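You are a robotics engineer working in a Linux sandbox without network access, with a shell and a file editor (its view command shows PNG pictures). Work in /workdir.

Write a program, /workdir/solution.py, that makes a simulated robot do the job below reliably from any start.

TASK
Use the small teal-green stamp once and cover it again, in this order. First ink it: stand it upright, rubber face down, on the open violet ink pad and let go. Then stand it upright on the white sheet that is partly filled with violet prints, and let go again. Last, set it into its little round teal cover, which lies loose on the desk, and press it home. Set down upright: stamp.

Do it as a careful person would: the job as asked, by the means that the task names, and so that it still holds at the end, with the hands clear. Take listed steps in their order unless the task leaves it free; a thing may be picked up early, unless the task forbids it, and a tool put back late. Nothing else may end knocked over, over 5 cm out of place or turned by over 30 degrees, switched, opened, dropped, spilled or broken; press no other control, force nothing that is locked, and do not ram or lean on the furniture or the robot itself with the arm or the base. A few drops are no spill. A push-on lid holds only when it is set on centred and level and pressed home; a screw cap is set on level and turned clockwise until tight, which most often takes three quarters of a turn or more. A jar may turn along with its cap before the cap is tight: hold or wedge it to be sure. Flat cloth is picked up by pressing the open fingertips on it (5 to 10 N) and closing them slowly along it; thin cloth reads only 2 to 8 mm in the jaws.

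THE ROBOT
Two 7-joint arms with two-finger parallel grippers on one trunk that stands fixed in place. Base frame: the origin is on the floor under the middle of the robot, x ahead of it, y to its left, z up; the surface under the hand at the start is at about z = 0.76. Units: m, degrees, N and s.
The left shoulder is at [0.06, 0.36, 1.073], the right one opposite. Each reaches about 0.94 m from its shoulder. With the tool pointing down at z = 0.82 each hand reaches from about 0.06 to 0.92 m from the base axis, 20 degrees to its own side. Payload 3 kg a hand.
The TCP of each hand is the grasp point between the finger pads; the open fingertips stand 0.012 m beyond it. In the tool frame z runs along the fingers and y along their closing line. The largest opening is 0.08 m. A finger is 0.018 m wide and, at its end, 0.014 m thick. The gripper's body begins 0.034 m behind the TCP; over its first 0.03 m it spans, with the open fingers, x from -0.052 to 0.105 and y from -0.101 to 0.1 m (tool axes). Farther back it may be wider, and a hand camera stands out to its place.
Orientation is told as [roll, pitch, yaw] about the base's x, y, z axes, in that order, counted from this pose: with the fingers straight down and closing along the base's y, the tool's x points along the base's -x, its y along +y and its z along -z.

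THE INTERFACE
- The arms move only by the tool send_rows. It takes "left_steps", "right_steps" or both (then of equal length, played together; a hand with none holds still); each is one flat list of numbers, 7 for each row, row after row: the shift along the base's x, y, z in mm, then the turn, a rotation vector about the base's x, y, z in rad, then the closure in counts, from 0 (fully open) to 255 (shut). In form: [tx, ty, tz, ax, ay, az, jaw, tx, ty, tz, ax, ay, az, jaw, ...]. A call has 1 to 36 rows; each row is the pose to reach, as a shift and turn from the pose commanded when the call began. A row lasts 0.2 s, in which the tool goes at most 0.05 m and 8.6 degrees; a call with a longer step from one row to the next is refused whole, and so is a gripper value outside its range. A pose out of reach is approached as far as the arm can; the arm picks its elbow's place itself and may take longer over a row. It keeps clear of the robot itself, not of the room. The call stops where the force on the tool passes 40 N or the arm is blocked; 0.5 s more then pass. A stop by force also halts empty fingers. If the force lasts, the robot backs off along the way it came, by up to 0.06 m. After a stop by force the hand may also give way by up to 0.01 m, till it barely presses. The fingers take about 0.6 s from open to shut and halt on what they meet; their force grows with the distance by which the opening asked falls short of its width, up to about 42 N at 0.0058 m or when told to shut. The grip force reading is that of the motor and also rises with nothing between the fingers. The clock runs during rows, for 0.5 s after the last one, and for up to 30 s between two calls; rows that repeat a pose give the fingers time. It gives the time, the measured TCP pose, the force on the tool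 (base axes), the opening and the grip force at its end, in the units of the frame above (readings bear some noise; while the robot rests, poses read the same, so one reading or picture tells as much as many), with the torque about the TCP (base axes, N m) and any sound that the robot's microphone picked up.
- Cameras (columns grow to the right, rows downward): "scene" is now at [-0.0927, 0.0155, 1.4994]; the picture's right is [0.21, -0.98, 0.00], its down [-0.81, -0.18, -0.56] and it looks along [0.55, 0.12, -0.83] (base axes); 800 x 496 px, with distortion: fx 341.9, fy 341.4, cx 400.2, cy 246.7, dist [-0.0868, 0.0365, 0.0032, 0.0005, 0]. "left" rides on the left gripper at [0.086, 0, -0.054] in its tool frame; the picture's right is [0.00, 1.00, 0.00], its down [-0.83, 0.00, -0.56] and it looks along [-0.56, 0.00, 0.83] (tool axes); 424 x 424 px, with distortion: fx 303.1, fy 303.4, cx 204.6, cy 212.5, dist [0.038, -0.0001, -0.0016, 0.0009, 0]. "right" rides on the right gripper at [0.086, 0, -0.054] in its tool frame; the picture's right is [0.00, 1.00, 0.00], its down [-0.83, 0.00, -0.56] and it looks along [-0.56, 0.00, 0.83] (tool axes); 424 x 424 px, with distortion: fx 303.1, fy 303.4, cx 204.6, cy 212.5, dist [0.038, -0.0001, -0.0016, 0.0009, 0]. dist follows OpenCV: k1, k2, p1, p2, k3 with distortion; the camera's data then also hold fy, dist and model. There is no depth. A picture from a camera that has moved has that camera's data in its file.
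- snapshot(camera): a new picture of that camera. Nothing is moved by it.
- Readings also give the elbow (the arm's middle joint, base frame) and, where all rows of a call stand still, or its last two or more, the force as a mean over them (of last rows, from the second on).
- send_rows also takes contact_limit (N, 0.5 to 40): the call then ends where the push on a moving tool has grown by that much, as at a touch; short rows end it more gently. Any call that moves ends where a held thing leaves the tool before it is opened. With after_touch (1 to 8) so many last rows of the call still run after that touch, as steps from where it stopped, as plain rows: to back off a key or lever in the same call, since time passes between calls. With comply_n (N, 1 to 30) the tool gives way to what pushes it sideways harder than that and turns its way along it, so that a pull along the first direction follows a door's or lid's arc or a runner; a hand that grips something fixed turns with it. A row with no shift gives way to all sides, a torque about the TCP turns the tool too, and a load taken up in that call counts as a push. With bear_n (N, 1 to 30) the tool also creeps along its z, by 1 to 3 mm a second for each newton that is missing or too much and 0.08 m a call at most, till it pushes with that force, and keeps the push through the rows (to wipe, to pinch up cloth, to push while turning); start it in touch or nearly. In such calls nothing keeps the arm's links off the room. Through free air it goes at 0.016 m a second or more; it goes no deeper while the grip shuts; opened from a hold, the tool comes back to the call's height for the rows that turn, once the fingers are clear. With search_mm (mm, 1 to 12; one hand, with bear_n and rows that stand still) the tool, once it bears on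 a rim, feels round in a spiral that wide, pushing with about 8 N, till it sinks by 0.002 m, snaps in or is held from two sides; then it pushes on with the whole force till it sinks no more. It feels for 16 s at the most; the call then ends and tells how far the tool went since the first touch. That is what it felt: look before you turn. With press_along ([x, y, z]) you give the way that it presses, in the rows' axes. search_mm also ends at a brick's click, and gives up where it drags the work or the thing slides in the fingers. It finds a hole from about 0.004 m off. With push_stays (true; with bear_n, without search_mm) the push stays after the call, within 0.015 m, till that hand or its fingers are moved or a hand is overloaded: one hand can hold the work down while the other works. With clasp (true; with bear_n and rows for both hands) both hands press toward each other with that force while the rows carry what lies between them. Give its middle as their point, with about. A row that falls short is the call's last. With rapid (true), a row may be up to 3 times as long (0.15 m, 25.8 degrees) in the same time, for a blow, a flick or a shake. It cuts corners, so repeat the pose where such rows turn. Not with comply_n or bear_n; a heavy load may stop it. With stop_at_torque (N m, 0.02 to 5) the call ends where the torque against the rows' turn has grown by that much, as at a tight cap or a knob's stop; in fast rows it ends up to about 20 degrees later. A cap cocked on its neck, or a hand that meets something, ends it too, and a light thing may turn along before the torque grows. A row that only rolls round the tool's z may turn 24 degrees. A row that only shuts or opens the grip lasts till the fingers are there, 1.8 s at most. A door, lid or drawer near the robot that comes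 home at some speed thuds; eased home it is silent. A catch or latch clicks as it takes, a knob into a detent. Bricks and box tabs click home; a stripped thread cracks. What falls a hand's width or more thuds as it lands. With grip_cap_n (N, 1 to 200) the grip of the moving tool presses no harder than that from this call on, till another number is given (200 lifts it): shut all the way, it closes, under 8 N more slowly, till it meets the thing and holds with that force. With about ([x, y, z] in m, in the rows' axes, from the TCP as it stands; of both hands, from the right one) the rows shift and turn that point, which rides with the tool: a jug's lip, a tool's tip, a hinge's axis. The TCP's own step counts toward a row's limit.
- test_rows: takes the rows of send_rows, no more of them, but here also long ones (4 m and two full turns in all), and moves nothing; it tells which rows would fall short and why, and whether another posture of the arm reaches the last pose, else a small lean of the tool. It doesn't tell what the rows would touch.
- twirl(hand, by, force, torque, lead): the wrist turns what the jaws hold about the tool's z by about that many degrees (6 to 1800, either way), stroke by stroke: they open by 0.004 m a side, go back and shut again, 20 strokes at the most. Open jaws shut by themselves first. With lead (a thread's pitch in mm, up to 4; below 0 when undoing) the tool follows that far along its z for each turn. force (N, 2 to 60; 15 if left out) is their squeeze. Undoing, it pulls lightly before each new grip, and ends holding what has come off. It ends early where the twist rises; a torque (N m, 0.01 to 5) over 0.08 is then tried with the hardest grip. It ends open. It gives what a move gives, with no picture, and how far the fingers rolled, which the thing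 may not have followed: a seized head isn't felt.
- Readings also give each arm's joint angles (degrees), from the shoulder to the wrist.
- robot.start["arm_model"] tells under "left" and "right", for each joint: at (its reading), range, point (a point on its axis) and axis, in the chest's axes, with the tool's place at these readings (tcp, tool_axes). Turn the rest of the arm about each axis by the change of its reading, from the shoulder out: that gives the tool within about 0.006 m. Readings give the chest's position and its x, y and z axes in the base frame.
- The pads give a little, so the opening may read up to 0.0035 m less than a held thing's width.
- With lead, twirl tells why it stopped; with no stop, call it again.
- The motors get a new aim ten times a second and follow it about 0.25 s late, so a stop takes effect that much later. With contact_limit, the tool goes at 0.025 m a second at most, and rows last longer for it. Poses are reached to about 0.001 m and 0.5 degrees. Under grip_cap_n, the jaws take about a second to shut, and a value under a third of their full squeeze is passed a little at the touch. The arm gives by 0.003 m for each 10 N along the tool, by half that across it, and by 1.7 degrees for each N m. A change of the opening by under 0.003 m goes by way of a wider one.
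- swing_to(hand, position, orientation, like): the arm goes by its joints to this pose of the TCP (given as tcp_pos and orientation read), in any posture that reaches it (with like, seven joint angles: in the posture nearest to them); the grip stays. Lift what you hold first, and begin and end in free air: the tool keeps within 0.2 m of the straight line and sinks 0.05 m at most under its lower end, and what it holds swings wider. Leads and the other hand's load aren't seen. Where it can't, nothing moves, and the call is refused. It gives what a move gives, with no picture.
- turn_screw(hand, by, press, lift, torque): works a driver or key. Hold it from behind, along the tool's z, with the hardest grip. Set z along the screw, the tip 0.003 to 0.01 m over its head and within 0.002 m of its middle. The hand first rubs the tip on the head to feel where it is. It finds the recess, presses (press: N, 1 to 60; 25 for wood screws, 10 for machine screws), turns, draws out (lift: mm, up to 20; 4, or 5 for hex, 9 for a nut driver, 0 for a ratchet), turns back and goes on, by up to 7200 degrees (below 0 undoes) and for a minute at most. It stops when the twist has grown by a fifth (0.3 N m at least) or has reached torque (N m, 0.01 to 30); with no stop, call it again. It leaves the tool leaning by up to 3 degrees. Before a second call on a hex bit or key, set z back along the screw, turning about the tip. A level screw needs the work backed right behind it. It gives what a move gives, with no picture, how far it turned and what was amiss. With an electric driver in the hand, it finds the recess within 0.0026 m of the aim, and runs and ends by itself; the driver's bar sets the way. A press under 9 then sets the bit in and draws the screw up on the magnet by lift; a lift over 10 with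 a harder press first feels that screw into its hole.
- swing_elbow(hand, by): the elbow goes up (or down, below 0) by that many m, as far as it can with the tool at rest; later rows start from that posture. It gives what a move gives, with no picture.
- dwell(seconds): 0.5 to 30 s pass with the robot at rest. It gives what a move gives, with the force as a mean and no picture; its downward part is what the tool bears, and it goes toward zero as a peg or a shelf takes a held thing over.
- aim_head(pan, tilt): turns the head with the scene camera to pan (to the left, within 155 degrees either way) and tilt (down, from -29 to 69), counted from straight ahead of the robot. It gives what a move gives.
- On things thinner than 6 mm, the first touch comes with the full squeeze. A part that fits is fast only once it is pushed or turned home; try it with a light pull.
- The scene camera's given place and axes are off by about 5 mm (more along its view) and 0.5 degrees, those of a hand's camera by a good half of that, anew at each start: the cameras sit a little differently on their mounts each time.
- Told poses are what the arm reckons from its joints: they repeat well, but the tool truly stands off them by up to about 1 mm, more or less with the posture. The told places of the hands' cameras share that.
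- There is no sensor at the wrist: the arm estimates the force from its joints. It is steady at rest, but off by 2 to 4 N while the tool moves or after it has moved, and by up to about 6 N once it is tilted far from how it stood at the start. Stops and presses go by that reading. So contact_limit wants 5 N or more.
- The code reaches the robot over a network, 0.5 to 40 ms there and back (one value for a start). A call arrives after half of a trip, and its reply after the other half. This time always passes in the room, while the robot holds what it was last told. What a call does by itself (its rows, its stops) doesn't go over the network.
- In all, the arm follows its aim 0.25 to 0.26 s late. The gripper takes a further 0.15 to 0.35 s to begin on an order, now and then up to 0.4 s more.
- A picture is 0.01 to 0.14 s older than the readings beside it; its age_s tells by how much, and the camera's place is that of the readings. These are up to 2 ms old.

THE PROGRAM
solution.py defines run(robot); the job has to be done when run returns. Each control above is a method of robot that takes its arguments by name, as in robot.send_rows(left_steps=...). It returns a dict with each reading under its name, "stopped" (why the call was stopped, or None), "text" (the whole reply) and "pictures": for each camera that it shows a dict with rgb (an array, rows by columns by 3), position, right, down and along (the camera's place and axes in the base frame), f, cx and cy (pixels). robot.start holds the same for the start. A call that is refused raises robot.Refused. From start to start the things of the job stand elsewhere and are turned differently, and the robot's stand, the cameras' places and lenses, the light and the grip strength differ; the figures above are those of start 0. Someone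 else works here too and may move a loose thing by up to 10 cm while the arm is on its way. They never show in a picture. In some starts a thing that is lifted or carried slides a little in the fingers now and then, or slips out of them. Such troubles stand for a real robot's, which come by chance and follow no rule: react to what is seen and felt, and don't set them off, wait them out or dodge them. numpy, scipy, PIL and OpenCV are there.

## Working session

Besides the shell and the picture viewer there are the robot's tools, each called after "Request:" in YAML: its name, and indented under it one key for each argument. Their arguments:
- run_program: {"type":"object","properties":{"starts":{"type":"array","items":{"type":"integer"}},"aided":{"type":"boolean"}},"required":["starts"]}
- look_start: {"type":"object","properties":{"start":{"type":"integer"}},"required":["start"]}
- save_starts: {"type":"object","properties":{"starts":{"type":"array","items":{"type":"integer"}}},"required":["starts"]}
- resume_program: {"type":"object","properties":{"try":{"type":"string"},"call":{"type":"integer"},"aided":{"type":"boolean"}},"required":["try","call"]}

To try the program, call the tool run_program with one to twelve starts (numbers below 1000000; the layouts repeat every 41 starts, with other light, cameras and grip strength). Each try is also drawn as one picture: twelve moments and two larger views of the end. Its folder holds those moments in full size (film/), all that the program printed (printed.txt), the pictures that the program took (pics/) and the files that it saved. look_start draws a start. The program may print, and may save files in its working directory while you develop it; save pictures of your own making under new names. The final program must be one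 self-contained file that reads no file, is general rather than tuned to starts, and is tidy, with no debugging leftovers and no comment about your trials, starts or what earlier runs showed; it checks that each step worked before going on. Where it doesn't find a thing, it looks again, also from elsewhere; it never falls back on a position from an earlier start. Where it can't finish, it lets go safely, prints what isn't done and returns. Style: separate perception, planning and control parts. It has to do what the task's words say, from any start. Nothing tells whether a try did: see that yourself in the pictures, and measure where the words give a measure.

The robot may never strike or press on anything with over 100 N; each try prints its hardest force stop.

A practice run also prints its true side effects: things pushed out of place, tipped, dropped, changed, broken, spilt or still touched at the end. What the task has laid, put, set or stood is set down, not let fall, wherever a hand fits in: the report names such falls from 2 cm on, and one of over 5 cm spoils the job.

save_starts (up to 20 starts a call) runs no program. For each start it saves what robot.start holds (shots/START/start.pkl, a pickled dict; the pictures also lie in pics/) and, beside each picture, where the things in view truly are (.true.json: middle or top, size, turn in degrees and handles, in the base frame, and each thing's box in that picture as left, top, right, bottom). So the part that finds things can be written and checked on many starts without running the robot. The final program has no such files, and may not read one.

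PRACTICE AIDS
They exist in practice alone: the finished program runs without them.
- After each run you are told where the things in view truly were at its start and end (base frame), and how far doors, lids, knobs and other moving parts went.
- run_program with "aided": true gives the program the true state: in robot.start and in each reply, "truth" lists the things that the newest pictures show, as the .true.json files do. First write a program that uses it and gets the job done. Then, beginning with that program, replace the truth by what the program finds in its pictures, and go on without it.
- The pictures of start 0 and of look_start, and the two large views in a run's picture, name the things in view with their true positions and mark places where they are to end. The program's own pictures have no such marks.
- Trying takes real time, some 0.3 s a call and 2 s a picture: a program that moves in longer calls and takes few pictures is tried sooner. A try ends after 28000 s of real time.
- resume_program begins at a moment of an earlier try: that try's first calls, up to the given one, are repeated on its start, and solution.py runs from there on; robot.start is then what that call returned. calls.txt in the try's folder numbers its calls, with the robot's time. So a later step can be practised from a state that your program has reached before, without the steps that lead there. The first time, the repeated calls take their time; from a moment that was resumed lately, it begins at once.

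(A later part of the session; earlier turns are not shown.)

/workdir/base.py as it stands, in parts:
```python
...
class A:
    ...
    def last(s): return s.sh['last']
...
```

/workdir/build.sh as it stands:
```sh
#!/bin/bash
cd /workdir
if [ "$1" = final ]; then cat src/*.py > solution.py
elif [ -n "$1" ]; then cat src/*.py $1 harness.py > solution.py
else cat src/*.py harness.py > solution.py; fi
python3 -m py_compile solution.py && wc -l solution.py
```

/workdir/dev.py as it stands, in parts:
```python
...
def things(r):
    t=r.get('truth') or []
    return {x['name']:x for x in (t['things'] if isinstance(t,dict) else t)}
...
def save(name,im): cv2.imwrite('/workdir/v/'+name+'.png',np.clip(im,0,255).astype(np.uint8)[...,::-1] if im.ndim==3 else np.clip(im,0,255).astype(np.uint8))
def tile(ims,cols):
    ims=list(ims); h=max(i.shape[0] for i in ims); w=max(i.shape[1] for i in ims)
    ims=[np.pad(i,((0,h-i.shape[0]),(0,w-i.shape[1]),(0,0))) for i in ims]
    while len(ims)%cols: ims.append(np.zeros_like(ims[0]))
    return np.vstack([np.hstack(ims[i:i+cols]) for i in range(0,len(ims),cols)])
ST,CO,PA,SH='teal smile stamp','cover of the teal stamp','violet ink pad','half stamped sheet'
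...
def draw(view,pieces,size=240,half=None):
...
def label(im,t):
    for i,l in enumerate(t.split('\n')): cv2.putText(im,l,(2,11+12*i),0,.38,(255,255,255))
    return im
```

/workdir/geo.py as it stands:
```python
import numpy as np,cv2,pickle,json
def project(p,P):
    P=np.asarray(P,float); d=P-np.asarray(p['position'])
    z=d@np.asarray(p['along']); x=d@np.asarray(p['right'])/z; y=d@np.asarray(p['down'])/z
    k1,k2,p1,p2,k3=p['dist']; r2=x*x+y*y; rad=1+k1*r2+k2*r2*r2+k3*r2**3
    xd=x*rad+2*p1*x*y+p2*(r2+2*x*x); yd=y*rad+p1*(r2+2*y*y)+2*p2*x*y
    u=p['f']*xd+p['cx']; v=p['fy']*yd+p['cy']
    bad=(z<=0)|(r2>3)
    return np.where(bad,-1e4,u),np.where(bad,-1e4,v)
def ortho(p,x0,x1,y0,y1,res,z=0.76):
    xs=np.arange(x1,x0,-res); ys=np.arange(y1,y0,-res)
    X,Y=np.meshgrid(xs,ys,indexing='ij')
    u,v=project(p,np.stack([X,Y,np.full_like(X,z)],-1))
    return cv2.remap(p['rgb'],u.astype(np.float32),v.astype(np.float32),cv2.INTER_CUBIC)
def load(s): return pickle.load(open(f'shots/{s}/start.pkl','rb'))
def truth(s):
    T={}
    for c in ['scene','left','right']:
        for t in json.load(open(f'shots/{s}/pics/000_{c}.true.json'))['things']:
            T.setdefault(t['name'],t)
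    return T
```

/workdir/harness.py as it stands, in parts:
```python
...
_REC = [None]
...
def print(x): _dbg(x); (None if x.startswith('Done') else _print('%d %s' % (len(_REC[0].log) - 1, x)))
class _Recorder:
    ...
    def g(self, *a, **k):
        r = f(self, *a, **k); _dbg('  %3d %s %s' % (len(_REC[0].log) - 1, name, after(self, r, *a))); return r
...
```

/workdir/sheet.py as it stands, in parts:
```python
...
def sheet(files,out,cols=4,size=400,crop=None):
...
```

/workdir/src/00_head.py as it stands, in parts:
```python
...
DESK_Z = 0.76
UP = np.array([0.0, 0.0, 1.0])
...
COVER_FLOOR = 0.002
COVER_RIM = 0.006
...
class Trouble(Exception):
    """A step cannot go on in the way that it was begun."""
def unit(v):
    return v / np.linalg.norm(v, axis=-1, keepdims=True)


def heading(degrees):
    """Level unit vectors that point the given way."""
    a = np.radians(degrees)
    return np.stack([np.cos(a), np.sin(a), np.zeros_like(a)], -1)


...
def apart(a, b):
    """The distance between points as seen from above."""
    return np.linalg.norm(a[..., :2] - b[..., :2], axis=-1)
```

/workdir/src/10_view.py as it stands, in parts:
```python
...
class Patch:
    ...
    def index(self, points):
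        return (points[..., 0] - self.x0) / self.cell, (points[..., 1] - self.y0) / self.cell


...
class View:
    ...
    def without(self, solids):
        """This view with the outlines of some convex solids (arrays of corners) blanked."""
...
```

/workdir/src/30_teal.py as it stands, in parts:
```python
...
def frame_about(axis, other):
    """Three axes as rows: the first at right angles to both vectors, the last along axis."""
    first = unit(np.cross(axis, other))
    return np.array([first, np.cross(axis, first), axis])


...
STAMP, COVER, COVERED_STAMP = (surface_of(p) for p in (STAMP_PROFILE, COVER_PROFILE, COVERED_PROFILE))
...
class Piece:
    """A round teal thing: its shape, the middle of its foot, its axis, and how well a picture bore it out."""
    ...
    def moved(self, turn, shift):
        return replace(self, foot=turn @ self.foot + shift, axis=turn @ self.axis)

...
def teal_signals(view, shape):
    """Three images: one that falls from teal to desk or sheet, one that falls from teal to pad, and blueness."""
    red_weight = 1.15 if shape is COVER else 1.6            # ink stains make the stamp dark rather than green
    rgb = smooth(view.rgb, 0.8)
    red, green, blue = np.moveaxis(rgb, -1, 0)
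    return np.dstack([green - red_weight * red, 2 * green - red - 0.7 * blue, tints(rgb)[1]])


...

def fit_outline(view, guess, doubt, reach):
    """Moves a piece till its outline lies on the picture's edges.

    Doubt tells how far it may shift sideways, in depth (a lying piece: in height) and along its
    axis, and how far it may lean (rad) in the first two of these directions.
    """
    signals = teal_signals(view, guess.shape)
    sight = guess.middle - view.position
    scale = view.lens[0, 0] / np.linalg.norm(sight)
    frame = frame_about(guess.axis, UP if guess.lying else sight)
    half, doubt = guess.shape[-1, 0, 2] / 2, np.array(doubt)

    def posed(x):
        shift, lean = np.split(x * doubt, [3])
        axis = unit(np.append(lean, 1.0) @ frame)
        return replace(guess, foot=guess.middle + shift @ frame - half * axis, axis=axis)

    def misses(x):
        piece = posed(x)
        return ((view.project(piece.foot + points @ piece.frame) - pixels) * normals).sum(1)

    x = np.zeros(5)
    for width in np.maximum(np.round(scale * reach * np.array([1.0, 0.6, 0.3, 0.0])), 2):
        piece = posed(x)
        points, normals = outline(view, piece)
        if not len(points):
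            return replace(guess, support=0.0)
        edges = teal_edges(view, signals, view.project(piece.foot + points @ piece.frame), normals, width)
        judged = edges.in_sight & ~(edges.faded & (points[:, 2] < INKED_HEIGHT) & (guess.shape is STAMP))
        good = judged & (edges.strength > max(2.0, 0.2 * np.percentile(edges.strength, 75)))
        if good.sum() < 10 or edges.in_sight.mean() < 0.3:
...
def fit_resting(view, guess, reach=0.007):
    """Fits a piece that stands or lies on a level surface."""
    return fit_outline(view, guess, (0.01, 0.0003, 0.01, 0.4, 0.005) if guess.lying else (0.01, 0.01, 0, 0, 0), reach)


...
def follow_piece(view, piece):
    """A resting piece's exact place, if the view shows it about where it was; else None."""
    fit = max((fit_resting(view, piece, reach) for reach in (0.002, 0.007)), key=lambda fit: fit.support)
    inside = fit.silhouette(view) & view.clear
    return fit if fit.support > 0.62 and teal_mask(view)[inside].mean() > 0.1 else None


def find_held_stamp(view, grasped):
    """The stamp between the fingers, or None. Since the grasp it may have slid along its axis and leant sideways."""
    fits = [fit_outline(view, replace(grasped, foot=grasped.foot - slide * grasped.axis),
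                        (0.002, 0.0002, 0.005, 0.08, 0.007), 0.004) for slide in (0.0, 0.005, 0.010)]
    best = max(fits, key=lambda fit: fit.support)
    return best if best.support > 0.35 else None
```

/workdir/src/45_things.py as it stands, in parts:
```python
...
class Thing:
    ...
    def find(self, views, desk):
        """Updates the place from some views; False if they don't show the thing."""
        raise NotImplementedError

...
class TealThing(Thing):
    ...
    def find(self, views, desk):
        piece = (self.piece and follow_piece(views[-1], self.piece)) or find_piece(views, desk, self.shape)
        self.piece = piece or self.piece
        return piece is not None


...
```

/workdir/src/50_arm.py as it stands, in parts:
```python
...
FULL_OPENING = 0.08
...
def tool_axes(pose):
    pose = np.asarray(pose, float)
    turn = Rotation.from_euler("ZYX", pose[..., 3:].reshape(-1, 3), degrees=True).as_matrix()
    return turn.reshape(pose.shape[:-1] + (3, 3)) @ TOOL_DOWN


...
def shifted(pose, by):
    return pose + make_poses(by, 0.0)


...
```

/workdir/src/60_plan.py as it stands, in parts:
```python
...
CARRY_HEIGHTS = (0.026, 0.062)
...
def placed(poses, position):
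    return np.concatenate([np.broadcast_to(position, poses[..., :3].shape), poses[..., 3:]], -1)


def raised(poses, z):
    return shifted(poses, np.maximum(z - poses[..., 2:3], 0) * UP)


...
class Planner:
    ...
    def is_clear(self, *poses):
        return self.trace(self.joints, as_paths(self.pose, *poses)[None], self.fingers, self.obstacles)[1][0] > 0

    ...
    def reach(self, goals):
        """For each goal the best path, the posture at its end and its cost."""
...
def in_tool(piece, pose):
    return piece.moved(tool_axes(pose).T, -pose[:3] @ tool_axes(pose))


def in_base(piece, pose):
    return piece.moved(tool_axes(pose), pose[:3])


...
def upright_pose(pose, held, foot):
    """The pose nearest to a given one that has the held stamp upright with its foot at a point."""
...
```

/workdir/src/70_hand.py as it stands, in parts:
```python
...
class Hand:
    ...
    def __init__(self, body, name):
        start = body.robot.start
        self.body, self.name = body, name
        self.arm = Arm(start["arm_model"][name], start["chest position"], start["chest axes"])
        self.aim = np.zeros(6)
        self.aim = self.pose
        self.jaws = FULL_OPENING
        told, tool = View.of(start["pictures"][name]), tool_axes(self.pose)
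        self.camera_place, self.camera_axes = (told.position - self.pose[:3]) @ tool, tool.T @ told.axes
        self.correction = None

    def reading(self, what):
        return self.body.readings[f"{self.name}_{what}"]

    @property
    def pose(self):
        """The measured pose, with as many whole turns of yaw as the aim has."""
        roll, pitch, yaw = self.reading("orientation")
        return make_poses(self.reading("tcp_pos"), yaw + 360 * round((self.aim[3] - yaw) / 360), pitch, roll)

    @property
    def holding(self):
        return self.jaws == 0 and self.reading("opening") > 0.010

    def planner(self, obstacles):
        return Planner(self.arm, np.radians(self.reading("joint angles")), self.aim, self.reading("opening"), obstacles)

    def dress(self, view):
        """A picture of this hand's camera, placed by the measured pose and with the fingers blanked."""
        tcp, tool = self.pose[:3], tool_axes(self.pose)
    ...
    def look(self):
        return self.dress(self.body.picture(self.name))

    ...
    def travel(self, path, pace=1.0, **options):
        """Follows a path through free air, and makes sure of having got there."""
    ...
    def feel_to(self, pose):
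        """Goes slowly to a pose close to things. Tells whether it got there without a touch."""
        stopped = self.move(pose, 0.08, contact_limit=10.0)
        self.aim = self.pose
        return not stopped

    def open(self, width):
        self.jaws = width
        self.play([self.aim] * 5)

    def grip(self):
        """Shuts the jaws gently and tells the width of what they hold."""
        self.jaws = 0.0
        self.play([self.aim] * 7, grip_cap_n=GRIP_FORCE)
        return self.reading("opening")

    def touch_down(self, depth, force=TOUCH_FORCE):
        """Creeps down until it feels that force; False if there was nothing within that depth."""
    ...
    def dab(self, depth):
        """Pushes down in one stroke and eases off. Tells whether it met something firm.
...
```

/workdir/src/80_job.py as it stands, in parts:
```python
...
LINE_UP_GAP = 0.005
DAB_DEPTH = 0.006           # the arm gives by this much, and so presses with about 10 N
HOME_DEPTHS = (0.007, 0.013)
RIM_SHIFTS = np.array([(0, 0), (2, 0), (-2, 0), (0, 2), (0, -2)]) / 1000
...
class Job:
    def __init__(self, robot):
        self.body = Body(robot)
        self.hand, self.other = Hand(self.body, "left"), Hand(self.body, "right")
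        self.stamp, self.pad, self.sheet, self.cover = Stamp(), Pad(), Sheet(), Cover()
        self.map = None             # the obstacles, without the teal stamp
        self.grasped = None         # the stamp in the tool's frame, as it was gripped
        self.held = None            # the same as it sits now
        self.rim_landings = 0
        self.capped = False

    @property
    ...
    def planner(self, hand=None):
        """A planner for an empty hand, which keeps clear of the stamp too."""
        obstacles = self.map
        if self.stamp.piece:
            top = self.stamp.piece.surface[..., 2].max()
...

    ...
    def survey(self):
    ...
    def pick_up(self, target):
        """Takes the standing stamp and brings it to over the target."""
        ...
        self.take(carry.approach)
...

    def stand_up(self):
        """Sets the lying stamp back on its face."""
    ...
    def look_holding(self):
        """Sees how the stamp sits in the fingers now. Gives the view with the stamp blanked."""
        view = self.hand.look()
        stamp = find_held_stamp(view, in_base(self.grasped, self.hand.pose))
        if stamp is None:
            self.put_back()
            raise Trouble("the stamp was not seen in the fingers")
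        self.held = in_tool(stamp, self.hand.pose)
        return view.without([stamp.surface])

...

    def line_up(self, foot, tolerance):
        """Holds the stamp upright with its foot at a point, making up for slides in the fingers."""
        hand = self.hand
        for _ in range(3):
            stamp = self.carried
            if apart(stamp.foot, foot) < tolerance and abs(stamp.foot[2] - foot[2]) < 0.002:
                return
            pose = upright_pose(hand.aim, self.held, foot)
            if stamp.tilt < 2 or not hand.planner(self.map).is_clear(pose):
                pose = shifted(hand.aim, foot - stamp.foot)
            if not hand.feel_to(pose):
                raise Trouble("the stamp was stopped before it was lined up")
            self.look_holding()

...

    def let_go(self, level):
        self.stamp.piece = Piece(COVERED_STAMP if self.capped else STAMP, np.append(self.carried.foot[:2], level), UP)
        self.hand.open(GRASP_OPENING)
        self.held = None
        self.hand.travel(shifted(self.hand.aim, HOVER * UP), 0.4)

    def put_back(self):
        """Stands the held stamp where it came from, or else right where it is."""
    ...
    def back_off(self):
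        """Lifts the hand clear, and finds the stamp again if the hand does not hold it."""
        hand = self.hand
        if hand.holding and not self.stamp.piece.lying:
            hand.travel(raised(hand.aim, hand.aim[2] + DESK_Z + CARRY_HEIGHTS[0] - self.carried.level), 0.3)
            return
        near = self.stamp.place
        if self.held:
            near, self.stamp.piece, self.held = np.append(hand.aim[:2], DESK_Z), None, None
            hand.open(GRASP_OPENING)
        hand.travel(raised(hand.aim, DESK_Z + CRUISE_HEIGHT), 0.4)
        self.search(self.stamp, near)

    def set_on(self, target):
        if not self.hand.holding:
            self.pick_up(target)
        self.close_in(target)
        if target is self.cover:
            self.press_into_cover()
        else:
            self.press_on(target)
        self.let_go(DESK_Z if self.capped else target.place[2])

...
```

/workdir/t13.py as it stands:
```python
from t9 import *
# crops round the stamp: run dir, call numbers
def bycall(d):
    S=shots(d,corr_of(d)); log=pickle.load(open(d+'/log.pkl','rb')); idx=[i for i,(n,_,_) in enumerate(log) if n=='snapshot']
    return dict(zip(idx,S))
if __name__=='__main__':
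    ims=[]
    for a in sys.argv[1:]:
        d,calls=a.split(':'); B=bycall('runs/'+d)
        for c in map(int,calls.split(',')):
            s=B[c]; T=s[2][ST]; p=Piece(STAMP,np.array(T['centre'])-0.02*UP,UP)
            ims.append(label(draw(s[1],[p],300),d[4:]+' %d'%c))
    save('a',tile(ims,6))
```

```bash
cd /workdir && cat > slides2.py <<'E'
import sys,pickle,numpy as np,os
from dev import *
for a in sys.argv[1:]:
    d,calls=a.split(':'); log=pickle.load(open('runs/'+d+'/log.pkl','rb'))
    for i in map(int,calls.split(',')):
        n,k,r=log[i]; h='left' if 'left_steps' in k else 'right'; t=things(r).get(ST)
        o=r[h+'_orientation']; pose=np.array([*r[h+'_tcp_pos'],o[2],o[1],o[0]])
        print(d,i,(1000*(np.array(t['centre'])-pose[:3])@tool_axes(pose)).round(1),r[h+'_opening'],o,{x:y for x,y in t.items() if x not in('name','centre','box','size')})
E
python3 slides2.py 022_start9:86,87,88,90,92,94,96,97,98,99,100,137,138 022_start9:57,58,59 021_start3:41,42,43,44 2>&1 | cut -c1-200; python3 t13.py 022_start9:84,89,93,95,101,105
```

```text
022_start9 86 [-5.1  0.9  8.7] 0.02 [-0.4, 31.8, 120.1] {'yaw': -70.0, 'tilt': 0, 'foot_top_z': [0.76, 0.8]}
022_start9 87 [-4.6  0.2 13. ] 0.0176 [0.3, 32.0, 151.8] {'yaw': -30.0, 'tilt': 2, 'foot_top_z': [0.782, 0.823]}
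022_start9 88 [-4.4  0.8 12.5] 0.0176 [0.3, 32.0, 165.4] {'yaw': -16.0, 'tilt': 2, 'foot_top_z': [0.782, 0.823]}
022_start9 90 [-4.3  0.4 13. ] 0.0176 [4.8, 30.5, 167.7] {'yaw': -16.0, 'tilt': 3, 'foot_top_z': [0.775, 0.816]}
022_start9 92 [-4.1  0.9 12.7] 0.0176 [0.9, 30.5, 165.6] {'yaw': -16.0, 'tilt': 1, 'foot_top_z': [0.775, 0.815]}
022_start9 94 [-3.8  0.5 13. ] 0.0176 [0.9, 30.6, 165.6] {'yaw': -16.0, 'tilt': 1, 'foot_top_z': [0.766, 0.806]}
022_start9 96 [-4.9  0.8 12.9] 0.0176 [0.9, 30.9, 165.7] {'yaw': -16.0, 'tilt': 4, 'foot_top_z': [0.763, 0.805]}
022_start9 97 [-4.6  0.7 12.5] 0.0178 [0.9, 30.6, 165.6] {'yaw': -16.0, 'tilt': 5, 'foot_top_z': [0.764, 0.806]}
022_start9 98 [-4.2  1.  11.7] 0.0178 [0.8, 31.1, 165.6] {'yaw': -15.0, 'tilt': 18, 'foot_top_z': [0.76, 0.806]}
022_start9 99 [-4.3  0.5 12.6] 0.0178 [0.6, 30.4, 165.6] {'yaw': -15.0, 'tilt': 17, 'foot_top_z': [0.76, 0.806]}
022_start9 100 [-3.6  0.9 12.3] 0.0178 [0.6, 30.4, 165.6] {'yaw': -15.0, 'tilt': 17, 'foot_top_z': [0.788, 0.834]}
Traceback (most recent call last):
  File "/workdir/slides2.py", line 7, in <module>
    o=r[h+'_orientation']; pose=np.array([*r[h+'_tcp_pos'],o[2],o[1],o[0]])
      ~^^^^^^^^^^^^^^^^^^
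KeyError: 'right_orientation'
```

```bash
cd /workdir && cp -r src src_bak1 && python3 - <<'E'
import re
def sub(f,a,b):
    s=open(f).read(); assert s.count(a)==1,(f,a,s.count(a)); open(f,'w').write(s.replace(a,b))
f='src/30_teal.py'
sub(f,'''def fit_outline(view, guess, doubt, reach):
    """Moves a piece till its outline lies on the picture's edges.

    Doubt tells how far it may shift sideways, in depth (a lying piece: in height) and along its
    axis, and how far it may lean (rad) in the first two of these directions.
    """
    signals = teal_signals(view, guess.shape)
    sight = guess.middle - view.position
    scale = view.lens[0, 0] / np.linalg.norm(sight)
    frame = frame_about(guess.axis, UP if guess.lying else sight)
    half, doubt = guess.shape[-1, 0, 2] / 2, np.array(doubt)

    def posed(x):
        shift, lean = np.split(x * doubt, [3])
        axis = unit(np.append(lean, 1.0) @ frame)
        return replace(guess, foot=guess.middle + shift @ frame - half * axis, axis=axis)
''','''def fit_outline(view, guess, shifts, leans, reach):
    """Moves a piece till its outline lies on the picture's edges, which are sought within reach.

    The rows of shifts and leans are the ways in which its middle and its axis may move, each
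    as long as such a move is likely to be.
    """
    signals = teal_signals(view, guess.shape)
    scale = view.lens[0, 0] / np.linalg.norm(guess.middle - view.position)

    def posed(x):
        axis = unit(guess.axis + x[len(shifts):] @ leans)
        return replace(guess, foot=guess.middle + x[:len(shifts)] @ shifts - axis * guess.length / 2, axis=axis)
''')
sub(f,'    x = np.zeros(5)\n','    x = np.zeros(len(shifts) + len(leans))\n')
sub(f,'''    @property
    def middle(self):
        return self.foot + self.axis * self.shape[-1, 0, 2] / 2
''','''    @property
    def length(self):
        return self.shape[-1, 0, 2]

    @property
    def middle(self):
        return self.foot + self.axis * self.length / 2
''')
sub(f,'''    return fit_outline(view, guess, (0.01, 0.0003, 0.01, 0.4, 0.005) if guess.lying else (0.01, 0.01, 0, 0, 0), reach)
''','''    swing = 0.4 * np.cross(guess.axis, UP) * guess.lying
    return fit_outline(view, guess, 0.01 * np.eye(3)[:2], swing[None], reach)
''')
sub(f,'''def find_held_stamp(view, grasped):
    """The stamp between the fingers, or None. Since the grasp it may have slid along its axis and leant sideways."""
    fits = [fit_outline(view, replace(grasped, foot=grasped.foot - slide * grasped.axis),
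                        (0.002, 0.0002, 0.005, 0.08, 0.007), 0.004) for slide in (0.0, 0.005, 0.010)]
''','''def find_held_stamp(view, grasped, tool):
    """The stamp between the fingers, or None. Since the grasp it may have slid along them and leant toward one."""
    shifts = np.diag([0.0002, 0.002, 0.005]) @ tool.T
    leans = np.array([0.08 * tool[:, 1], 0.007 * np.cross(tool[:, 1], grasped.axis)])
    fits = [fit_outline(view, replace(grasped, foot=grasped.foot + slide * tool[:, 2]), shifts, leans, 0.004)
            for slide in (0.0, 0.005, 0.010)]
''')
f='src/70_hand.py'
sub(f,'''        self.jaws = FULL_OPENING
''','''        self.jaws = self.gripped_width = FULL_OPENING
''')
sub(f,'''        return self.jaws == 0 and self.reading("opening") > 0.010
''','''        """Whether the jaws are shut on something, and are still about as far apart as when they gripped it."""
        return self.jaws == 0 and self.reading("opening") > self.gripped_width - 0.003
''')
sub(f,'''        return self.reading("opening")

    def touch_down''','''        self.gripped_width = self.reading("opening")
        return self.gripped_width

    def touch_down''')
f='src/80_job.py'
sub(f,'''        view = self.hand.look()
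        stamp = find_held_stamp(view, in_base(self.grasped, self.hand.pose))
''','''        if not self.hand.holding:
            raise Trouble("the stamp has slid far down in the fingers")
        view, pose = self.hand.look(), self.hand.pose
        stamp = find_held_stamp(view, in_base(self.grasped, pose), tool_axes(pose))
''')
sub(f,'''        self.held = in_tool(stamp, self.hand.pose)
        return view''','''        self.held = in_tool(stamp, pose)
        return view''')
E
cat t12.py; grep -n "fit_outline\|find_held" *.py | grep -v solution
```

```text
from t9 import *
# in-hand fits on a recorded run, against the truth
d=sys.argv[1]; S=shots(d,corr_of(d)); g=None
for c,v,T,R,f in S:
    o=R[c+'_orientation']; tool=tool_axes([0,0,0,o[2],o[1],o[0]]); tcp=np.array(R[c+'_tcp_pos'])
    if R[c+'_opening']>0.03: 
        g=None; last=(v,T,tool,tcp)
        continue
    if g is None:
        p=Piece(STAMP,np.array([*last[1][ST]['centre'][:2],last[1][ST]['foot_top_z'][0]]),UP); p=fit_resting(last[0],p); print('grasp',(p.middle-last[1][ST]['centre'])*1000,p.support)
        g=p.moved(last[2].T,-last[3]@last[2])
    s=find_held_stamp(v,g.moved(tool,tcp))
    if s is None: print(f[-12:],None); continue
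    h=s.moved(tool.T,-tcp@tool)
    print(f[-12:],(h.foot*1000).round(1),(h.axis[:2]*57.3).round(1),'%.2f'%s.support,'err',(((s.foot+0.02*s.axis)-T[ST]['centre'])@tool*1000).round(1),'tilt %.1f'%s.tilt,T[ST]['tilt'])
t10.py:9:        p=Piece(shape,np.array([*s[2][n]['centre'][:2],.76]),UP); p=fit_outline(s[1],p,(0.002,0.002,0,0,0))
t12.py:12:    s=find_held_stamp(v,g.moved(tool,tcp))
t9.py:29:            p=fit_outline(s[1],p,(0.002,0.002,0,0,0))
```

```bash
cd /workdir && sed -i 's/find_held_stamp(v,g.moved(tool,tcp))/find_held_stamp(v,g.moved(tool,tcp),tool)/' t12.py && python3 t12.py runs/022_start9 | head -16; python3 t12.py runs/019_start11; python3 t12.py runs/022_start10; python3 t12.py runs/022_start7
```

```text
grasp [-0.535  0.309 -0.35 ] 1.0
038_left.png [ 0.3 -0.  30.5] [-0.1 -0. ] 1.00 err [ 0.5 -0.2 -0.1] tilt 0.5 1
040_left.png [ 0.3 -0.4 30.4] [-0.1  0.6] 0.96 err [ 0.1 -0.1 -0.3] tilt 0.9 1
grasp [ 0.414  0.442 -0.35 ] 0.9629629629629629
091_left.png [ 0.6 -0.1 29.2] [-0.2 -0.1] 1.00 err [ 0.6 -0.1  0.3] tilt 0.4 0
093_left.png [ 0.3 -0.2 29.3] [0.2 0. ] 1.00 err [ 0.2 -1.1  0. ] tilt 0.0 0
grasp [ 1.03   0.629 -0.35 ] 0.8828125
111_left.png [-14.8  -0.5  30.9] [28.4  1.3] 1.00 err [-0.5 -0.9  1.1] tilt 2.5 2
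113_left.png [-15.5   0.1  30.5] [29.6  0.4] 1.00 err [-0.9 -0.2  0.3] tilt 3.8 3
116_left.png [-15.5  -0.4  30.4] [29.6  1.1] 0.90 err [-1.  -0.9  0.6] tilt 0.7 1
118_left.png [-14.8  -0.6  30.9] [28.5  1.4] 1.00 err [-1.  -0.6  0.6] tilt 1.1 1
124_left.png [-15.4   0.2  26.3] [29.6  0.1] 0.79 err [-1.5 -0.7 -3.1] tilt 0.8 17
127_left.png [-15.7  -0.5  26.2] [30.   1.2] 0.67 err [-1.  -0.5 -3.1] tilt 1.3 17
129_left.png [-15.6  -0.4  26.4] [29.8  1.1] 0.76 err [-1.7 -0.8 -2.9] tilt 1.1 17
131_left.png [-15.6   0.9  26.3] [29.8 -0.9] 0.65 err [-0.3 -0.1 -3.2] tilt 1.6 18
133_left.png [-15.6  -0.5  26.4] [29.8  1. ] 0.61 err [-1.  -0.9 -2.8] tilt 1.0 17
grasp [-0.038  1.251 -0.35 ] 0.7758620689655172
039_left.png [12.3  0.2 27.1] [-24.1  -0.3] 0.66 err [-1.   0.7  0.3] tilt 0.5 1
042_left.png [12.2  0.1 27.3] [-24.   -0.2] 0.72 err [-1.5  0.5 -0.1] tilt 0.6 1
grasp [ 1.356  1.325 -0.35 ] 0.9375
061_left.png [ 0.7  0.5 29.5] [-0.8 -1.5] 0.89 err [-1.1  0.5  0.3] tilt 1.9 0
063_left.png [ 0.7  0.5 29.6] [-0.9 -1.3] 0.90 err [-1.7  0.8  0.7] tilt 1.8 0
grasp [ 0.572  1.55  -0.35 ] 0.8557692307692307
082_left.png [ 8.6  0.2 29.7] [-17.9   0.2] 0.69 err [-1.4  1.9  1.2] tilt 0.1 0
084_left.png [ 8.2  0.4 29.3] [-17.7   0.1] 0.59 err [-0.9  1.5  1. ] tilt 2.2 2
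grasp [-0.205 -0.552 -0.35 ] 1.0
038_left.png [ 0.   0.  31.5] [-0.   0.2] 1.00 err [0.5 0.1 0.5] tilt 0.2 0
040_left.png [ 0.6 -0.  31.3] [-0.5  0.1] 1.00 err [ 0.5 -0.3 -0.4] tilt 0.7 0
grasp [ 0.73   0.809 -0.35 ] 0.9705882352941176
059_left.png [ 0.  -0.2 32.2] [-0.1  0.2] 0.66 err [-0.8  0.1  1.2] tilt 0.2 0
061_left.png [ 0.  -0.2 32.6] [-0.1  0.2] 0.73 err [-1.   0.2  1.6] tilt 0.2 0
grasp [ 0.04  -0.437 -0.35 ] 0.8666666666666667
080_left.png [ 9.6 -0.2 28.8] [-18.2   0.3] 1.00 err [ 0.3 -0.4 -0.1] tilt 0.7 1
083_left.png [ 9.4 -0.1 29.2] [-18.    0.3] 0.82 err [-0.1  0.1  0.3] tilt 0.5 1
grasp [ 0.264 -0.344 -0.35 ] 1.0
039_left.png [-9.1 -0.3 27.7] [17.6  0.3] 0.94 err [-0.  -0.4 -0.1] tilt 0.3 1
042_left.png [-9.1 -0.3 27.7] [17.6  0.3] 1.00 err [-1.  -0.2 -0.2] tilt 0.3 1
grasp [ 0.445 -1.304 -0.35 ] 0.9382716049382716
061_left.png [ 0.3 -0.1 29.8] [-0.3 -0.3] 0.50 err [-0.6 -0.4  0.7] tilt 0.2 0
065_left.png [ 0.4  0.1 45.8] [-0.4 -0.5] 0.75 err [-0.7 -0.4  1.1] tilt 0.8 1
grasp [-0.529 -0.945 -0.35 ] 0.940677966101695
085_left.png [-0.   0.1 29.5] [ 0.6 -1.5] 0.78 err [ 1.3 -0.2 -0.9] tilt 1.5 1
087_left.png [ 0.4 -0.2 29.6] [0.2 0.2] 0.74 err [ 1.6 -0.4 -0.4] tilt 0.3 1
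grasp [ 0.093 -0.608 -0.35 ] 0.9411764705882353
105_left.png [ 0.1 -0.1 30.4] [-0.  -0.2] 0.87 err [ 0.3 -0.3  0.6] tilt 0.2 0
107_left.png [-0.1  0.2 30.4] [ 0.3 -1.3] 0.85 err [0.2 0.  0. ] tilt 1.0 0
```

```bash
cd /workdir && nproc && (for a in "0 1 2 3 4 5 6 7 8 9" "10 11 12 13 14 15 16 17 18 19" "20 21 22 23 24 25 26 27 28 29" "30 31 32 33 34 35 36 37 38 39 40"; do OMP_NUM_THREADS=1 python3 t4.py $a > /tmp/p_${a%% *}.txt & done; wait); cat /tmp/p_0.txt /tmp/p_10.txt /tmp/p_20.txt /tmp/p_30.txt | sed -E 's/\([^)]*\)//g; s/ [0-9.]+s//g; s/z0.82 //g; s/ +/ /g'
```

```text
2
0 | p0 y30>30 m40 40 c18 | p0 y30>30 m40 40 c10 | p0 y30>30 m40 40 c7 
1 | p0 y-60>-60 m40 40 c14 | p-18 y-60>-60 m40 40 c17 | p-18 y-60>-15 m40 40 c18 
2 | p0 y-45>-45 m40 40 c16 | p0 y-45>-45 m40 40 c7 | p0 y-45>45 m40 40 c14 
3 | p0 y120>105 m38 38 c24 | p0 y105>75 m40 40 c8 | p0 y75>45 m40 40 c9 
4 | p0 y-60>-60 m40 40 c15 | p-18 y-60>-60 m40 40 c21 | p32 y-180>-195 m39 40 c45 
5 | p0 y-15>-15 m40 40 c13 | p0 y-15>15 m40 40 c7 | p-25 y15>30 m40 40 c41 
6 | p0 y-60>-60 m40 40 c10 | p0 y-60>-60 m40 40 c6 | p0 y-60>-60 m40 40 c12 
7 | p0 y60>60 m38 38 c17 | p0 y60>60 m40 40 c10 | p0 y60>75 m40 40 c7 
8 | p0 y-45>-45 m40 40 c17 | p0 y-45>-45 m40 40 c6 | p0 y-45>75 m40 37 c18 
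9 | p0 y-15>-15 m40 40 c13 | p-18 y-15>-15 m40 40 c18 | p-25 y-15>15 m40 40 c37 
10 | p0 y45>45 m39 38 c15 | p0 y45>15 m40 40 c10 | p-18 y15>0 m40 32 c26 
11 | p-18 y90>45 m15 15 c105 | p-18 y45>15 m40 40 c16 | p-18 y15>0 m40 40 c21 
12 | p0 y-45>-45 m40 40 c15 | p0 y-45>-45 m40 40 c10 | p0 y-45>-45 m40 40 c11 
13 | p0 y-45>-45 m40 40 c18 | p0 y-45>-45 m40 40 c6 | p-18 y-45>-15 m40 40 c22 
14 | p0 y-60>-60 m40 40 c16 | p0 y-60>-60 m40 40 c9 | p-18 y-60>-30 m40 40 c24 
15 | p0 y-45>-45 m40 40 c19 | p0 y-45>-45 m40 40 c10 | p0 y-45>-45 m40 40 c6 
16 | p0 y0>0 m40 40 c17 | p0 y0>0 m40 40 c12 | p-25 y0>-30 m40 32 c35 
17 | p0 y75>75 m40 40 c20 | p0 y75>75 m40 40 c10 | p0 y75>75 m40 40 c10 
18 | p0 y75>75 m40 38 c23 | p0 y75>60 m40 40 c10 | p-18 y45>15 m40 40 c21 
19 | p0 y-45>-45 m40 40 c13 | p0 y-45>-45 m40 40 c11 | p-18 y-45>-45 m40 40 c23 
20 | p0 y-60>-60 m40 40 c11 | p0 y-60>-60 m40 40 c7 | p0 y-60>-60 m40 40 c10 
21 | p0 y75>75 m40 40 c17 | p0 y75>45 m40 40 c11 | p0 y45>45 m40 40 c12 
22 | p0 y-45>-45 m40 40 c12 | p0 y-45>-30 m40 40 c11 | p0 y-30>15 m40 40 c7 
23 | p0 y-60>-60 m40 40 c15 | p0 y-60>-60 m40 40 c6 | p-18 y-60>-45 m40 39 c21 
24 | p0 y-60>-60 m40 40 c14 | p-18 y-60>-60 m40 40 c21 | p-18 y-60>-45 m40 39 c19 
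25 | p0 y90>75 m38 35 c25 | p0 y75>60 m40 40 c9 | p0 y60>60 m40 40 c12 
26 | p0 y-15>-15 m40 40 c13 | p0 y-15>-15 m40 40 c6 | NONE 
27 | p-18 y75>30 m35 35 c32 | p0 y30>30 m40 40 c10 | p0 y30>15 m40 40 c10 
28 | p0 y-45>-45 m40 40 c14 | p-18 y-45>-45 m40 40 c18 | p44 y-150>-165 m40 40 c67 
29 | p0 y-15>-15 m40 40 c12 | p0 y-15>-15 m40 40 c7 | p0 y-15>-15 m40 40 c8 
30 | p0 y-45>-45 m40 40 c15 | p0 y-45>-45 m40 40 c12 | p0 y-45>-45 m40 40 c8 
31 | p0 y-45>-45 m40 40 c12 | p-18 y-45>-45 m40 40 c19 | p-18 y-45>-45 m40 40 c22 
32 | p0 y60>60 m36 36 c20 | p-18 y60>15 m40 40 c21 | p-18 y15>15 m40 40 c19 
33 | p-18 y15>15 m40 40 c23 | p-18 y15>15 m40 40 c18 | p-18 y15>-30 m40 40 c18 
34 | p0 y-45>-45 m40 40 c12 | p0 y-45>-30 m40 40 c11 | p32 y-150>-195 m40 36 c47 
35 | p0 y90>75 m35 35 c25 | p-18 y60>15 m40 40 c20 | p-18 y15>15 m40 40 c21 
36 | p0 y45>45 m37 37 c19 | p-18 y45>15 m40 40 c17 | p-18 y15>15 m40 40 c19 
37 | p0 y-45>-45 m40 40 c20 | p0 y-45>-45 m40 40 c11 | p0 y-45>-45 m40 40 c11 
38 | p0 y-15>-15 m40 40 c12 | p0 y-15>-15 m40 40 c6 | p0 y-15>-15 m40 40 c9 
39 | p0 y-60>-60 m40 40 c13 | p0 y-60>-60 m40 40 c8 | p0 y-60>-60 m40 40 c11 
40 | p0 y-60>-60 m40 40 c11 | p0 y-60>-60 m40 40 c6 | p0 y-60>-60 m40 40 c11 
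```

```bash
cd /workdir && python3 - <<'E'
def sub(f,a,b):
    s=open(f).read(); assert s.count(a)==1,(f,a,s.count(a)); open(f,'w').write(s.replace(a,b))
import shutil; shutil.copy('src_bak1/70_hand.py','src/70_hand.py')
f='src/80_job.py'
sub(f,'''        if not self.hand.holding:
            raise Trouble("the stamp has slid far down in the fingers")
''','')
sub('src/30_teal.py','for slide in (0.0, 0.005, 0.010)]','for slide in (0.0, 0.005, 0.010, 0.015)]')
E
cat > t17.py <<'E'
from t13 import *
# cover seen in the line-up views
ims=[]
for d in sys.argv[1:]:
    B=bycall('runs/'+d); g=None
    for n,(c,v,T,R,f) in B.items():
        o=R[c+'_orientation']; tool=tool_axes([0,0,0,o[2],o[1],o[0]]); tcp=np.array(R[c+'_tcp_pos'])
        if R[c+'_opening']>0.03: g=None; last=(v,T,tool,tcp); continue
        if g is None:
            p=Piece(STAMP,np.array([*last[1][ST]['centre'][:2],last[1][ST]['foot_top_z'][0]]),UP); p=fit_resting(last[0],p); g=p.moved(last[2].T,-last[3]@last[2])
        if CO not in T or apart(tcp,np.array(T[CO]['centre']))>0.02: continue
        s=find_held_stamp(v,g.moved(tool,tcp),tool); vv=v.without([s.surface])
        true=Piece(COVER,np.array([*T[CO]['centre'][:2],.76]),UP)
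        fit=fit_resting(vv,true,0.002); fo=follow_piece(vv,true)
        es=(s.foot+0.02*s.axis-T[ST]['centre'])*1000; ec=(fit.foot-true.foot)*1000
        print(d,n,'z%.0f'%(1000*(s.foot[2]-.76)),'sup %.2f'%fit.support,fo is not None,'cover err',ec[:2].round(1),'stamp err',es[:2].round(1),'rel %.1f'%np.linalg.norm((ec-es)[:2]))
        if s.foot[2]<0.775: ims.append(label(draw(v,[fit,s],250),d[4:]))
save('a',tile(ims[:10],5))
E
python3 t17.py 021_start0 021_start3 022_start{1,2,4,5,6,7,8,10,12}
```

```text
021_start0 65 z26 sup 1.00 True cover err [ 0.1 -0.1] stamp err [-0.9 -0.3] rel 1.0
021_start0 67 z11 sup 1.00 True cover err [-0.1 -0.1] stamp err [-0.4 -0.5] rel 0.5
021_start3 90 z25 sup 1.00 True cover err [-0.7  1.3] stamp err [0.4 1.7] rel 1.2
021_start3 92 z11 sup 1.00 True cover err [-0.5  1.2] stamp err [0.3 2.2] rel 1.3
022_start1 64 z26 sup 1.00 True cover err [-0.5 -0.3] stamp err [-0.5  0. ] rel 0.3
022_start1 66 z11 sup 1.00 True cover err [-0.6 -0.1] stamp err [-0.4 -0.4] rel 0.4
022_start2 99 z27 sup 1.00 True cover err [ 0.2 -0.9] stamp err [-0.4 -1.2] rel 0.6
022_start2 101 z11 sup 1.00 True cover err [ 0.1 -0.9] stamp err [-0.1 -1.2] rel 0.4
022_start2 103 z11 sup 1.00 True cover err [ 0. -1.] stamp err [ 0.1 -1.2] rel 0.2
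022_start4 69 z11 sup 1.00 True cover err [ 0.5 -0.1] stamp err [-0.2 -0.5] rel 0.8
022_start5 76 z25 sup 0.97 True cover err [-0.3  0.2] stamp err [-0.9  0.6] rel 0.7
022_start5 78 z12 sup 0.98 True cover err [-0.4  0.3] stamp err [-1.8  0.2] rel 1.4
022_start6 64 z25 sup 0.98 True cover err [-0.4 -0. ] stamp err [-1.   0.6] rel 0.9
022_start6 66 z11 sup 0.96 True cover err [-0.2 -0.3] stamp err [-0.2 -0.2] rel 0.1
022_start7 84 z25 sup 1.00 True cover err [-0.1 -0.4] stamp err [-0.2 -0.3] rel 0.1
022_start7 86 z11 sup 1.00 True cover err [-0.3 -0.3] stamp err [-0.2 -0.1] rel 0.3
022_start8 77 z24 sup 1.00 True cover err [ 0.1 -0.3] stamp err [0.2 0.5] rel 0.9
022_start8 79 z11 sup 1.00 True cover err [ 0.  -0.3] stamp err [-0.8  1.1] rel 1.6
022_start10 64 z26 sup 1.00 True cover err [-0.2 -0.4] stamp err [-0.3 -0.4] rel 0.1
022_start10 66 z11 sup 1.00 True cover err [-0.3 -0.3] stamp err [0.2 0.1] rel 0.6
022_start12 70 z27 sup 1.00 True cover err [ 0.1 -0.6] stamp err [-0.8 -0.3] rel 0.9
022_start12 72 z11 sup 1.00 True cover err [-0.2 -1. ] stamp err [-0.6 -0.5] rel 0.6
```

```bash
cd /workdir && python3 - <<'E'
def sub(f,a,b):
    s=open(f).read(); assert s.count(a)==1,(f,a,s.count(a)); open(f,'w').write(s.replace(a,b))
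f='src/80_job.py'
s=open(f).read()
a=s.index('    def line_up('); b=s.index('    def let_go(')
s=s[:a]+'''    def line_up(self, target, offset, tolerance):
        """Holds the stamp upright with its foot that far from the target's place, making up for slides."""
        hand = self.hand
        for _ in range(3):
            stamp, foot = self.carried, target.place + offset
            if apart(stamp.foot, foot) < tolerance and abs(stamp.foot[2] - foot[2]) < 0.002:
                return
            pose = upright_pose(hand.aim, self.held, foot)
            if stamp.tilt < 2 or not hand.planner(self.map).is_clear(pose):
                pose = shifted(hand.aim, foot - stamp.foot)
            if not hand.feel_to(pose):
                raise Trouble("the stamp was stopped before it was lined up")
            view = self.look_holding()
            if target is self.cover and not target.find([view], self.desk):
                raise Trouble("the cover is no longer seen under the stamp")

    def height_over(self, target):
        return self.carried.foot[2] - target.place[2]

    def press_on(self, target):
        """Presses the rubber face on the pad or the sheet."""
        self.line_up(target, LINE_UP_GAP * UP, 0.004)
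        if not self.hand.dab(self.height_over(target) + DAB_DEPTH) or self.height_over(target) > 0.005:
            raise Trouble(f"{target.name} was not felt where it should be")

    def seat_in_cover(self):
        """Lowers the stamp into the cover, a little to one side after a miss. False if it lands on the rim."""
        hand, rim = self.hand, COVER_RIM - COVER_FLOOR
        aside = RIM_SHIFTS[self.cover_misses % len(RIM_SHIFTS)] @ heading(hand.aim[3] + np.array([0.0, 90.0]))
        self.line_up(self.cover, aside + (rim + LINE_UP_GAP) * UP, 0.001)
        if not hand.touch_down(rim + LINE_UP_GAP + 0.012) or not hand.holding:
            raise Trouble("the cover was not felt")
        if not self.capped:
            self.look_holding()
        return self.capped or self.height_over(self.cover) < 0.0023

    def press_into_cover(self):
        """Presses the stamp home, and harder if no snap is heard. A miss may turn it in the fingers: it is put back."""
        if self.seat_in_cover():
            for depth in HOME_DEPTHS:
                self.hand.dab(depth)
                if self.capped:
                    return
        self.cover_misses += 1
        self.lift()
        self.put_back()
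        raise Trouble("the cover did not snap on")

    def lift(self):
        """Raises the held stamp to the height at which it is carried."""
        hand = self.hand
        hand.travel(raised(hand.aim, hand.aim[2] + DESK_Z + CARRY_HEIGHTS[0] - self.carried.level), 0.3)

'''+s[b:]
open(f,'w').write(s)
sub(f,'''        self.rim_landings = 0
        self.capped = False
''','''        self.cover_misses = 0
''')
sub(f,'''    @property
    def carried(self):''','''    @property
    def capped(self):
        return "snap" in self.body.sounds

    @property
    def carried(self):''')
sub(f,'''            hand.travel(raised(hand.aim, hand.aim[2] + DESK_Z + CARRY_HEIGHTS[0] - self.carried.level), 0.3)
            return
        near = self.stamp.place
        if self.held:
''','''            self.lift()
            return
        near = self.stamp.place
        if self.held:
            if hand.holding:
                hand.touch_down(self.carried.level - DESK_Z + 0.003)
''')
E
cat > e4.py <<'E'


# drop experiment
class _Spot(Thing):
    name = 'spot'
    def __init__(s, p): s.place = np.array(p, float)
def _truth(n): return np.array(_REC[0].truth[n]['centre'])
def _drops(job):
    pad = _REC[0].truth['violet ink pad']; along = heading(pad['yaw'])
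    lid = _truth('lid of the violet ink pad') * [1, 1, 0] + DESK_Z * UP
    c = job.cover.place
    return [('lid', lid), ('cover3', c + [0.003, 0, 0]), ('cover6', lambda: job.cover.place + [0, 0.006, 0]), ('cover10', lambda: job.cover.place + [-0.01, 0, 0]),
            ('padedge', job.pad.place + 0.047 * along), ('padedge2', job.pad.place + 0.036 * heading(pad['yaw'] + 90))]
def run(robot):
    job = Job(robot); job.survey()
    for name, place in _drops(job):
        place = place() if callable(place) else place
        try:
            job.pick_up(_Spot(place)); job.hand.travel(placed(job.hand.aim, np.append(place[:2], job.hand.aim[2])), 0.3)
            job.hand.open(0.034)
            t = _REC[0].truth['teal smile stamp']; print('DROP %s -> %s tilt %s z %s' % (name, 1000 * (np.array(t['centre']) - place), t['tilt'], t['foot_top_z']))
        except Trouble as e: print('setup trouble %s' % e)
        for k in range(4):
            try:
                job.back_off()
                if job.stamp.piece.lying: job.stand_up()
                break
            except Trouble as e: print('trouble %s' % e)
        else: return
E
./build.sh e4.py
```

```text
1767 solution.py
```

Request:
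run_program:
  starts: [6,1]
  aided: true

```text
start 6: the program ran to its end; ended at 260 s after 167 calls; force stops 0; side effects: teal stamp tipped; teal smile stamp was let fall 3 cm into its place; picture: runs/023_start6/film.png
truly, at the start (base frame, m): teal smile stamp middle [0.611, 0.116, 0.78], turned -67.0 degrees; violet ink pad middle [0.527, 0.05, 0.766], turned -29.0 degrees; half stamped sheet middle [0.623, -0.141, 0.76], its own corners [[0.463, -0.055, 0.76], [0.489, -0.264, 0.76], [0.784, -0.227, 0.76], [0.758, -0.019, 0.761]], 100% lying open; cover of the teal stamp middle [0.584, 0.265, 0.763], turned 173.0 degrees; lid of the violet ink pad middle [0.7, 0.25, 0.766], turned -90.0 degrees; pink wink stamp middle [0.638, -0.015, 0.782], turned -50.0 degrees; cream heart stamp middle [0.671, -0.009, 0.782], turned -100.0 degrees; cover of the pink stamp middle [0.638, -0.015, 0.763], turned -50.0 degrees; cover of the cream stamp middle [0.671, -0.009, 0.763], turned -100.0 degrees
truly, at the end (base frame, m): teal smile stamp middle [0.563, 0.267, 0.774], turned -110.0 degrees; violet ink pad middle [0.527, 0.05, 0.766], turned -29.0 degrees; half stamped sheet middle [0.623, -0.141, 0.76], its own corners [[0.463, -0.055, 0.76], [0.489, -0.264, 0.76], [0.784, -0.227, 0.76], [0.758, -0.019, 0.761]], 100% lying open; pink wink stamp middle [0.638, -0.015, 0.782], turned -50.0 degrees; cream heart stamp middle [0.671, -0.009, 0.782], turned -100.0 degrees; cover of the pink stamp middle [0.638, -0.015, 0.763], turned -50.0 degrees; cover of the cream stamp middle [0.671, -0.009, 0.763], turned -100.0 degrees; lid of the red ink pad middle [0.54, -0.68, 0.77], turned -86.0 degrees; red ink pad middle [0.54, -0.678,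 0.766], turned -86.0 degrees
23 setup trouble the stamp is not where it was
36 DROP cover3 -> [-23.3   2.1  12. ] tilt 112 z [0.751, 0.797]
74 trouble the teal stamp is nowhere to be seen
105 trouble the teal stamp is nowhere to be seen
136 trouble the teal stamp is nowhere to be seen
167 trouble the teal stamp is nowhere to be seen
167 calls, pictures 76, cpu 62

start 1: the program ran to its end; ended at 119 s after 65 calls; force stops 0; side effects: teal stamp tipped; picture: runs/023_start1/film.png
truly, at the start (base frame, m): teal smile stamp middle [0.63, 0.169, 0.78], turned 133.0 degrees; violet ink pad middle [0.599, 0.003, 0.766], turned -92.0 degrees; half stamped sheet middle [0.673, -0.191, 0.76], its own corners [[0.513, -0.105, 0.76], [0.539, -0.314, 0.76], [0.834, -0.277, 0.76], [0.808, -0.069, 0.761]], 100% lying open; cover of the teal stamp middle [0.685, 0.094, 0.763], turned 5.0 degrees; lid of the violet ink pad middle [0.75, 0.2, 0.766], turned -90.0 degrees; pink wink stamp middle [0.688, -0.065, 0.782], turned -50.0 degrees; cover of the pink stamp middle [0.688, -0.065, 0.763], turned -50.0 degrees; cream heart stamp middle [0.721, -0.059, 0.782], turned -100.0 degrees
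truly, at the end (base frame, m): teal smile stamp middle [0.664, 0.102, 0.774], turned 10.0 degrees; violet ink pad middle [0.599, 0.003, 0.766], turned -92.0 degrees; half stamped sheet middle [0.673, -0.191, 0.76], its own corners [[0.513, -0.105, 0.76], [0.539, -0.314, 0.76], [0.834, -0.277, 0.76], [0.808, -0.069, 0.761]], 100% lying open; cover of the teal stamp middle [0.685, 0.093, 0.763], turned 4.0 degrees; lid of the violet ink pad middle [0.75, 0.2, 0.766], turned -90.0 degrees; pink wink stamp middle [0.688, -0.065, 0.782], turned -50.0 degrees; cream heart stamp middle [0.721, -0.059, 0.782], turned -100.0 degrees; cover of the pink stamp middle [0.688, -0.065, 0.763], turned -50.0 degrees; cover of the cream stamp middle [0.721, -0.059, 0.763], turned -100.0 degrees; lid of the red ink pad middle [0.59, -0.73, 0.77], turned -86.0 degrees; red ink pad middle [0.59, -0.728, 0.766], turned -86.0 degrees
23 setup trouble the stamp is not where it was
36 DROP cover3 -> [-23.9   8.   12. ] tilt 112 z [0.752, 0.796]
48 trouble the stamp is not where it was
53 trouble the stamp is not where it was
60 trouble the stamp is not where it was
65 trouble the stamp is not where it was
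65 calls, pictures 25, cpu 21
```

```bash
cd /workdir && sed -n '12,40p' runs/023_start1/debug.txt | cut -c1-160; python3 - <<'E'
from t13 import *
ims=[]
for d,n in (('023_start6',6),('023_start1',6)):
    B=bycall('runs/'+d)
    ks=[k for k in B if k>36][:n]
    for k in ks:
        v,T=B[k][1],B[k][2]; p=Piece(STAMP,np.array(T[ST]['centre'])-0.02*UP,UP)
        ims.append(label(draw(v,[replace(p,shape=STAMP[:1]*0+STAMP[-1:,:1])],250,int(0.045*303/np.linalg.norm(p.middle-v.position))),d[4:]+' %d'%k))
save('a',tile(ims,6))
E
```

```text
   31 find stamp True [580.6 140.  760. ] tilt 0 sup 1.00 err [-0.4 -0.  -0.4] true tilt 0
DROP cover3 -> [-23.9   8.   12. ] tilt 112 z [0.752, 0.796]
   40 find stamp False
   42 find stamp False
   44 find stamp False
   46 find stamp True [682.1  90.9 773.6] tilt 100 sup 0.74 err [ 0.7 -2.7 -4. ] true tilt 112
   46 plan_carry left pitch -22>58 yaw -25>34 z 0.796 cost 107
   48 find stamp False
trouble the stamp is not where it was
   51 find stamp True [682.1  95.1 773.6] tilt 100 sup 0.67 err [ 0.  -0.1 -4. ] true tilt 112
   51 plan_carry left pitch -22>58 yaw -20>-80 z 0.796 cost 106
   53 find stamp False
trouble the stamp is not where it was
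   56 find stamp False
   58 find stamp True [683.5  99.4 773.6] tilt 100 sup 0.65 err [ 0.7  1.9 -4. ] true tilt 112
   58 plan_carry left pitch -22>58 yaw -13>31 z 0.796 cost 108
   60 find stamp False
trouble the stamp is not where it was
   63 find stamp True [682.1  94.6 773.5] tilt 100 sup 0.63 err [ 0.1 -0.5 -4. ] true tilt 112
   63 plan_carry left pitch -22>58 yaw -20>-80 z 0.796 cost 107
   65 find stamp False
trouble the stamp is not where it was
calls, pictures 25, cpu 21
```

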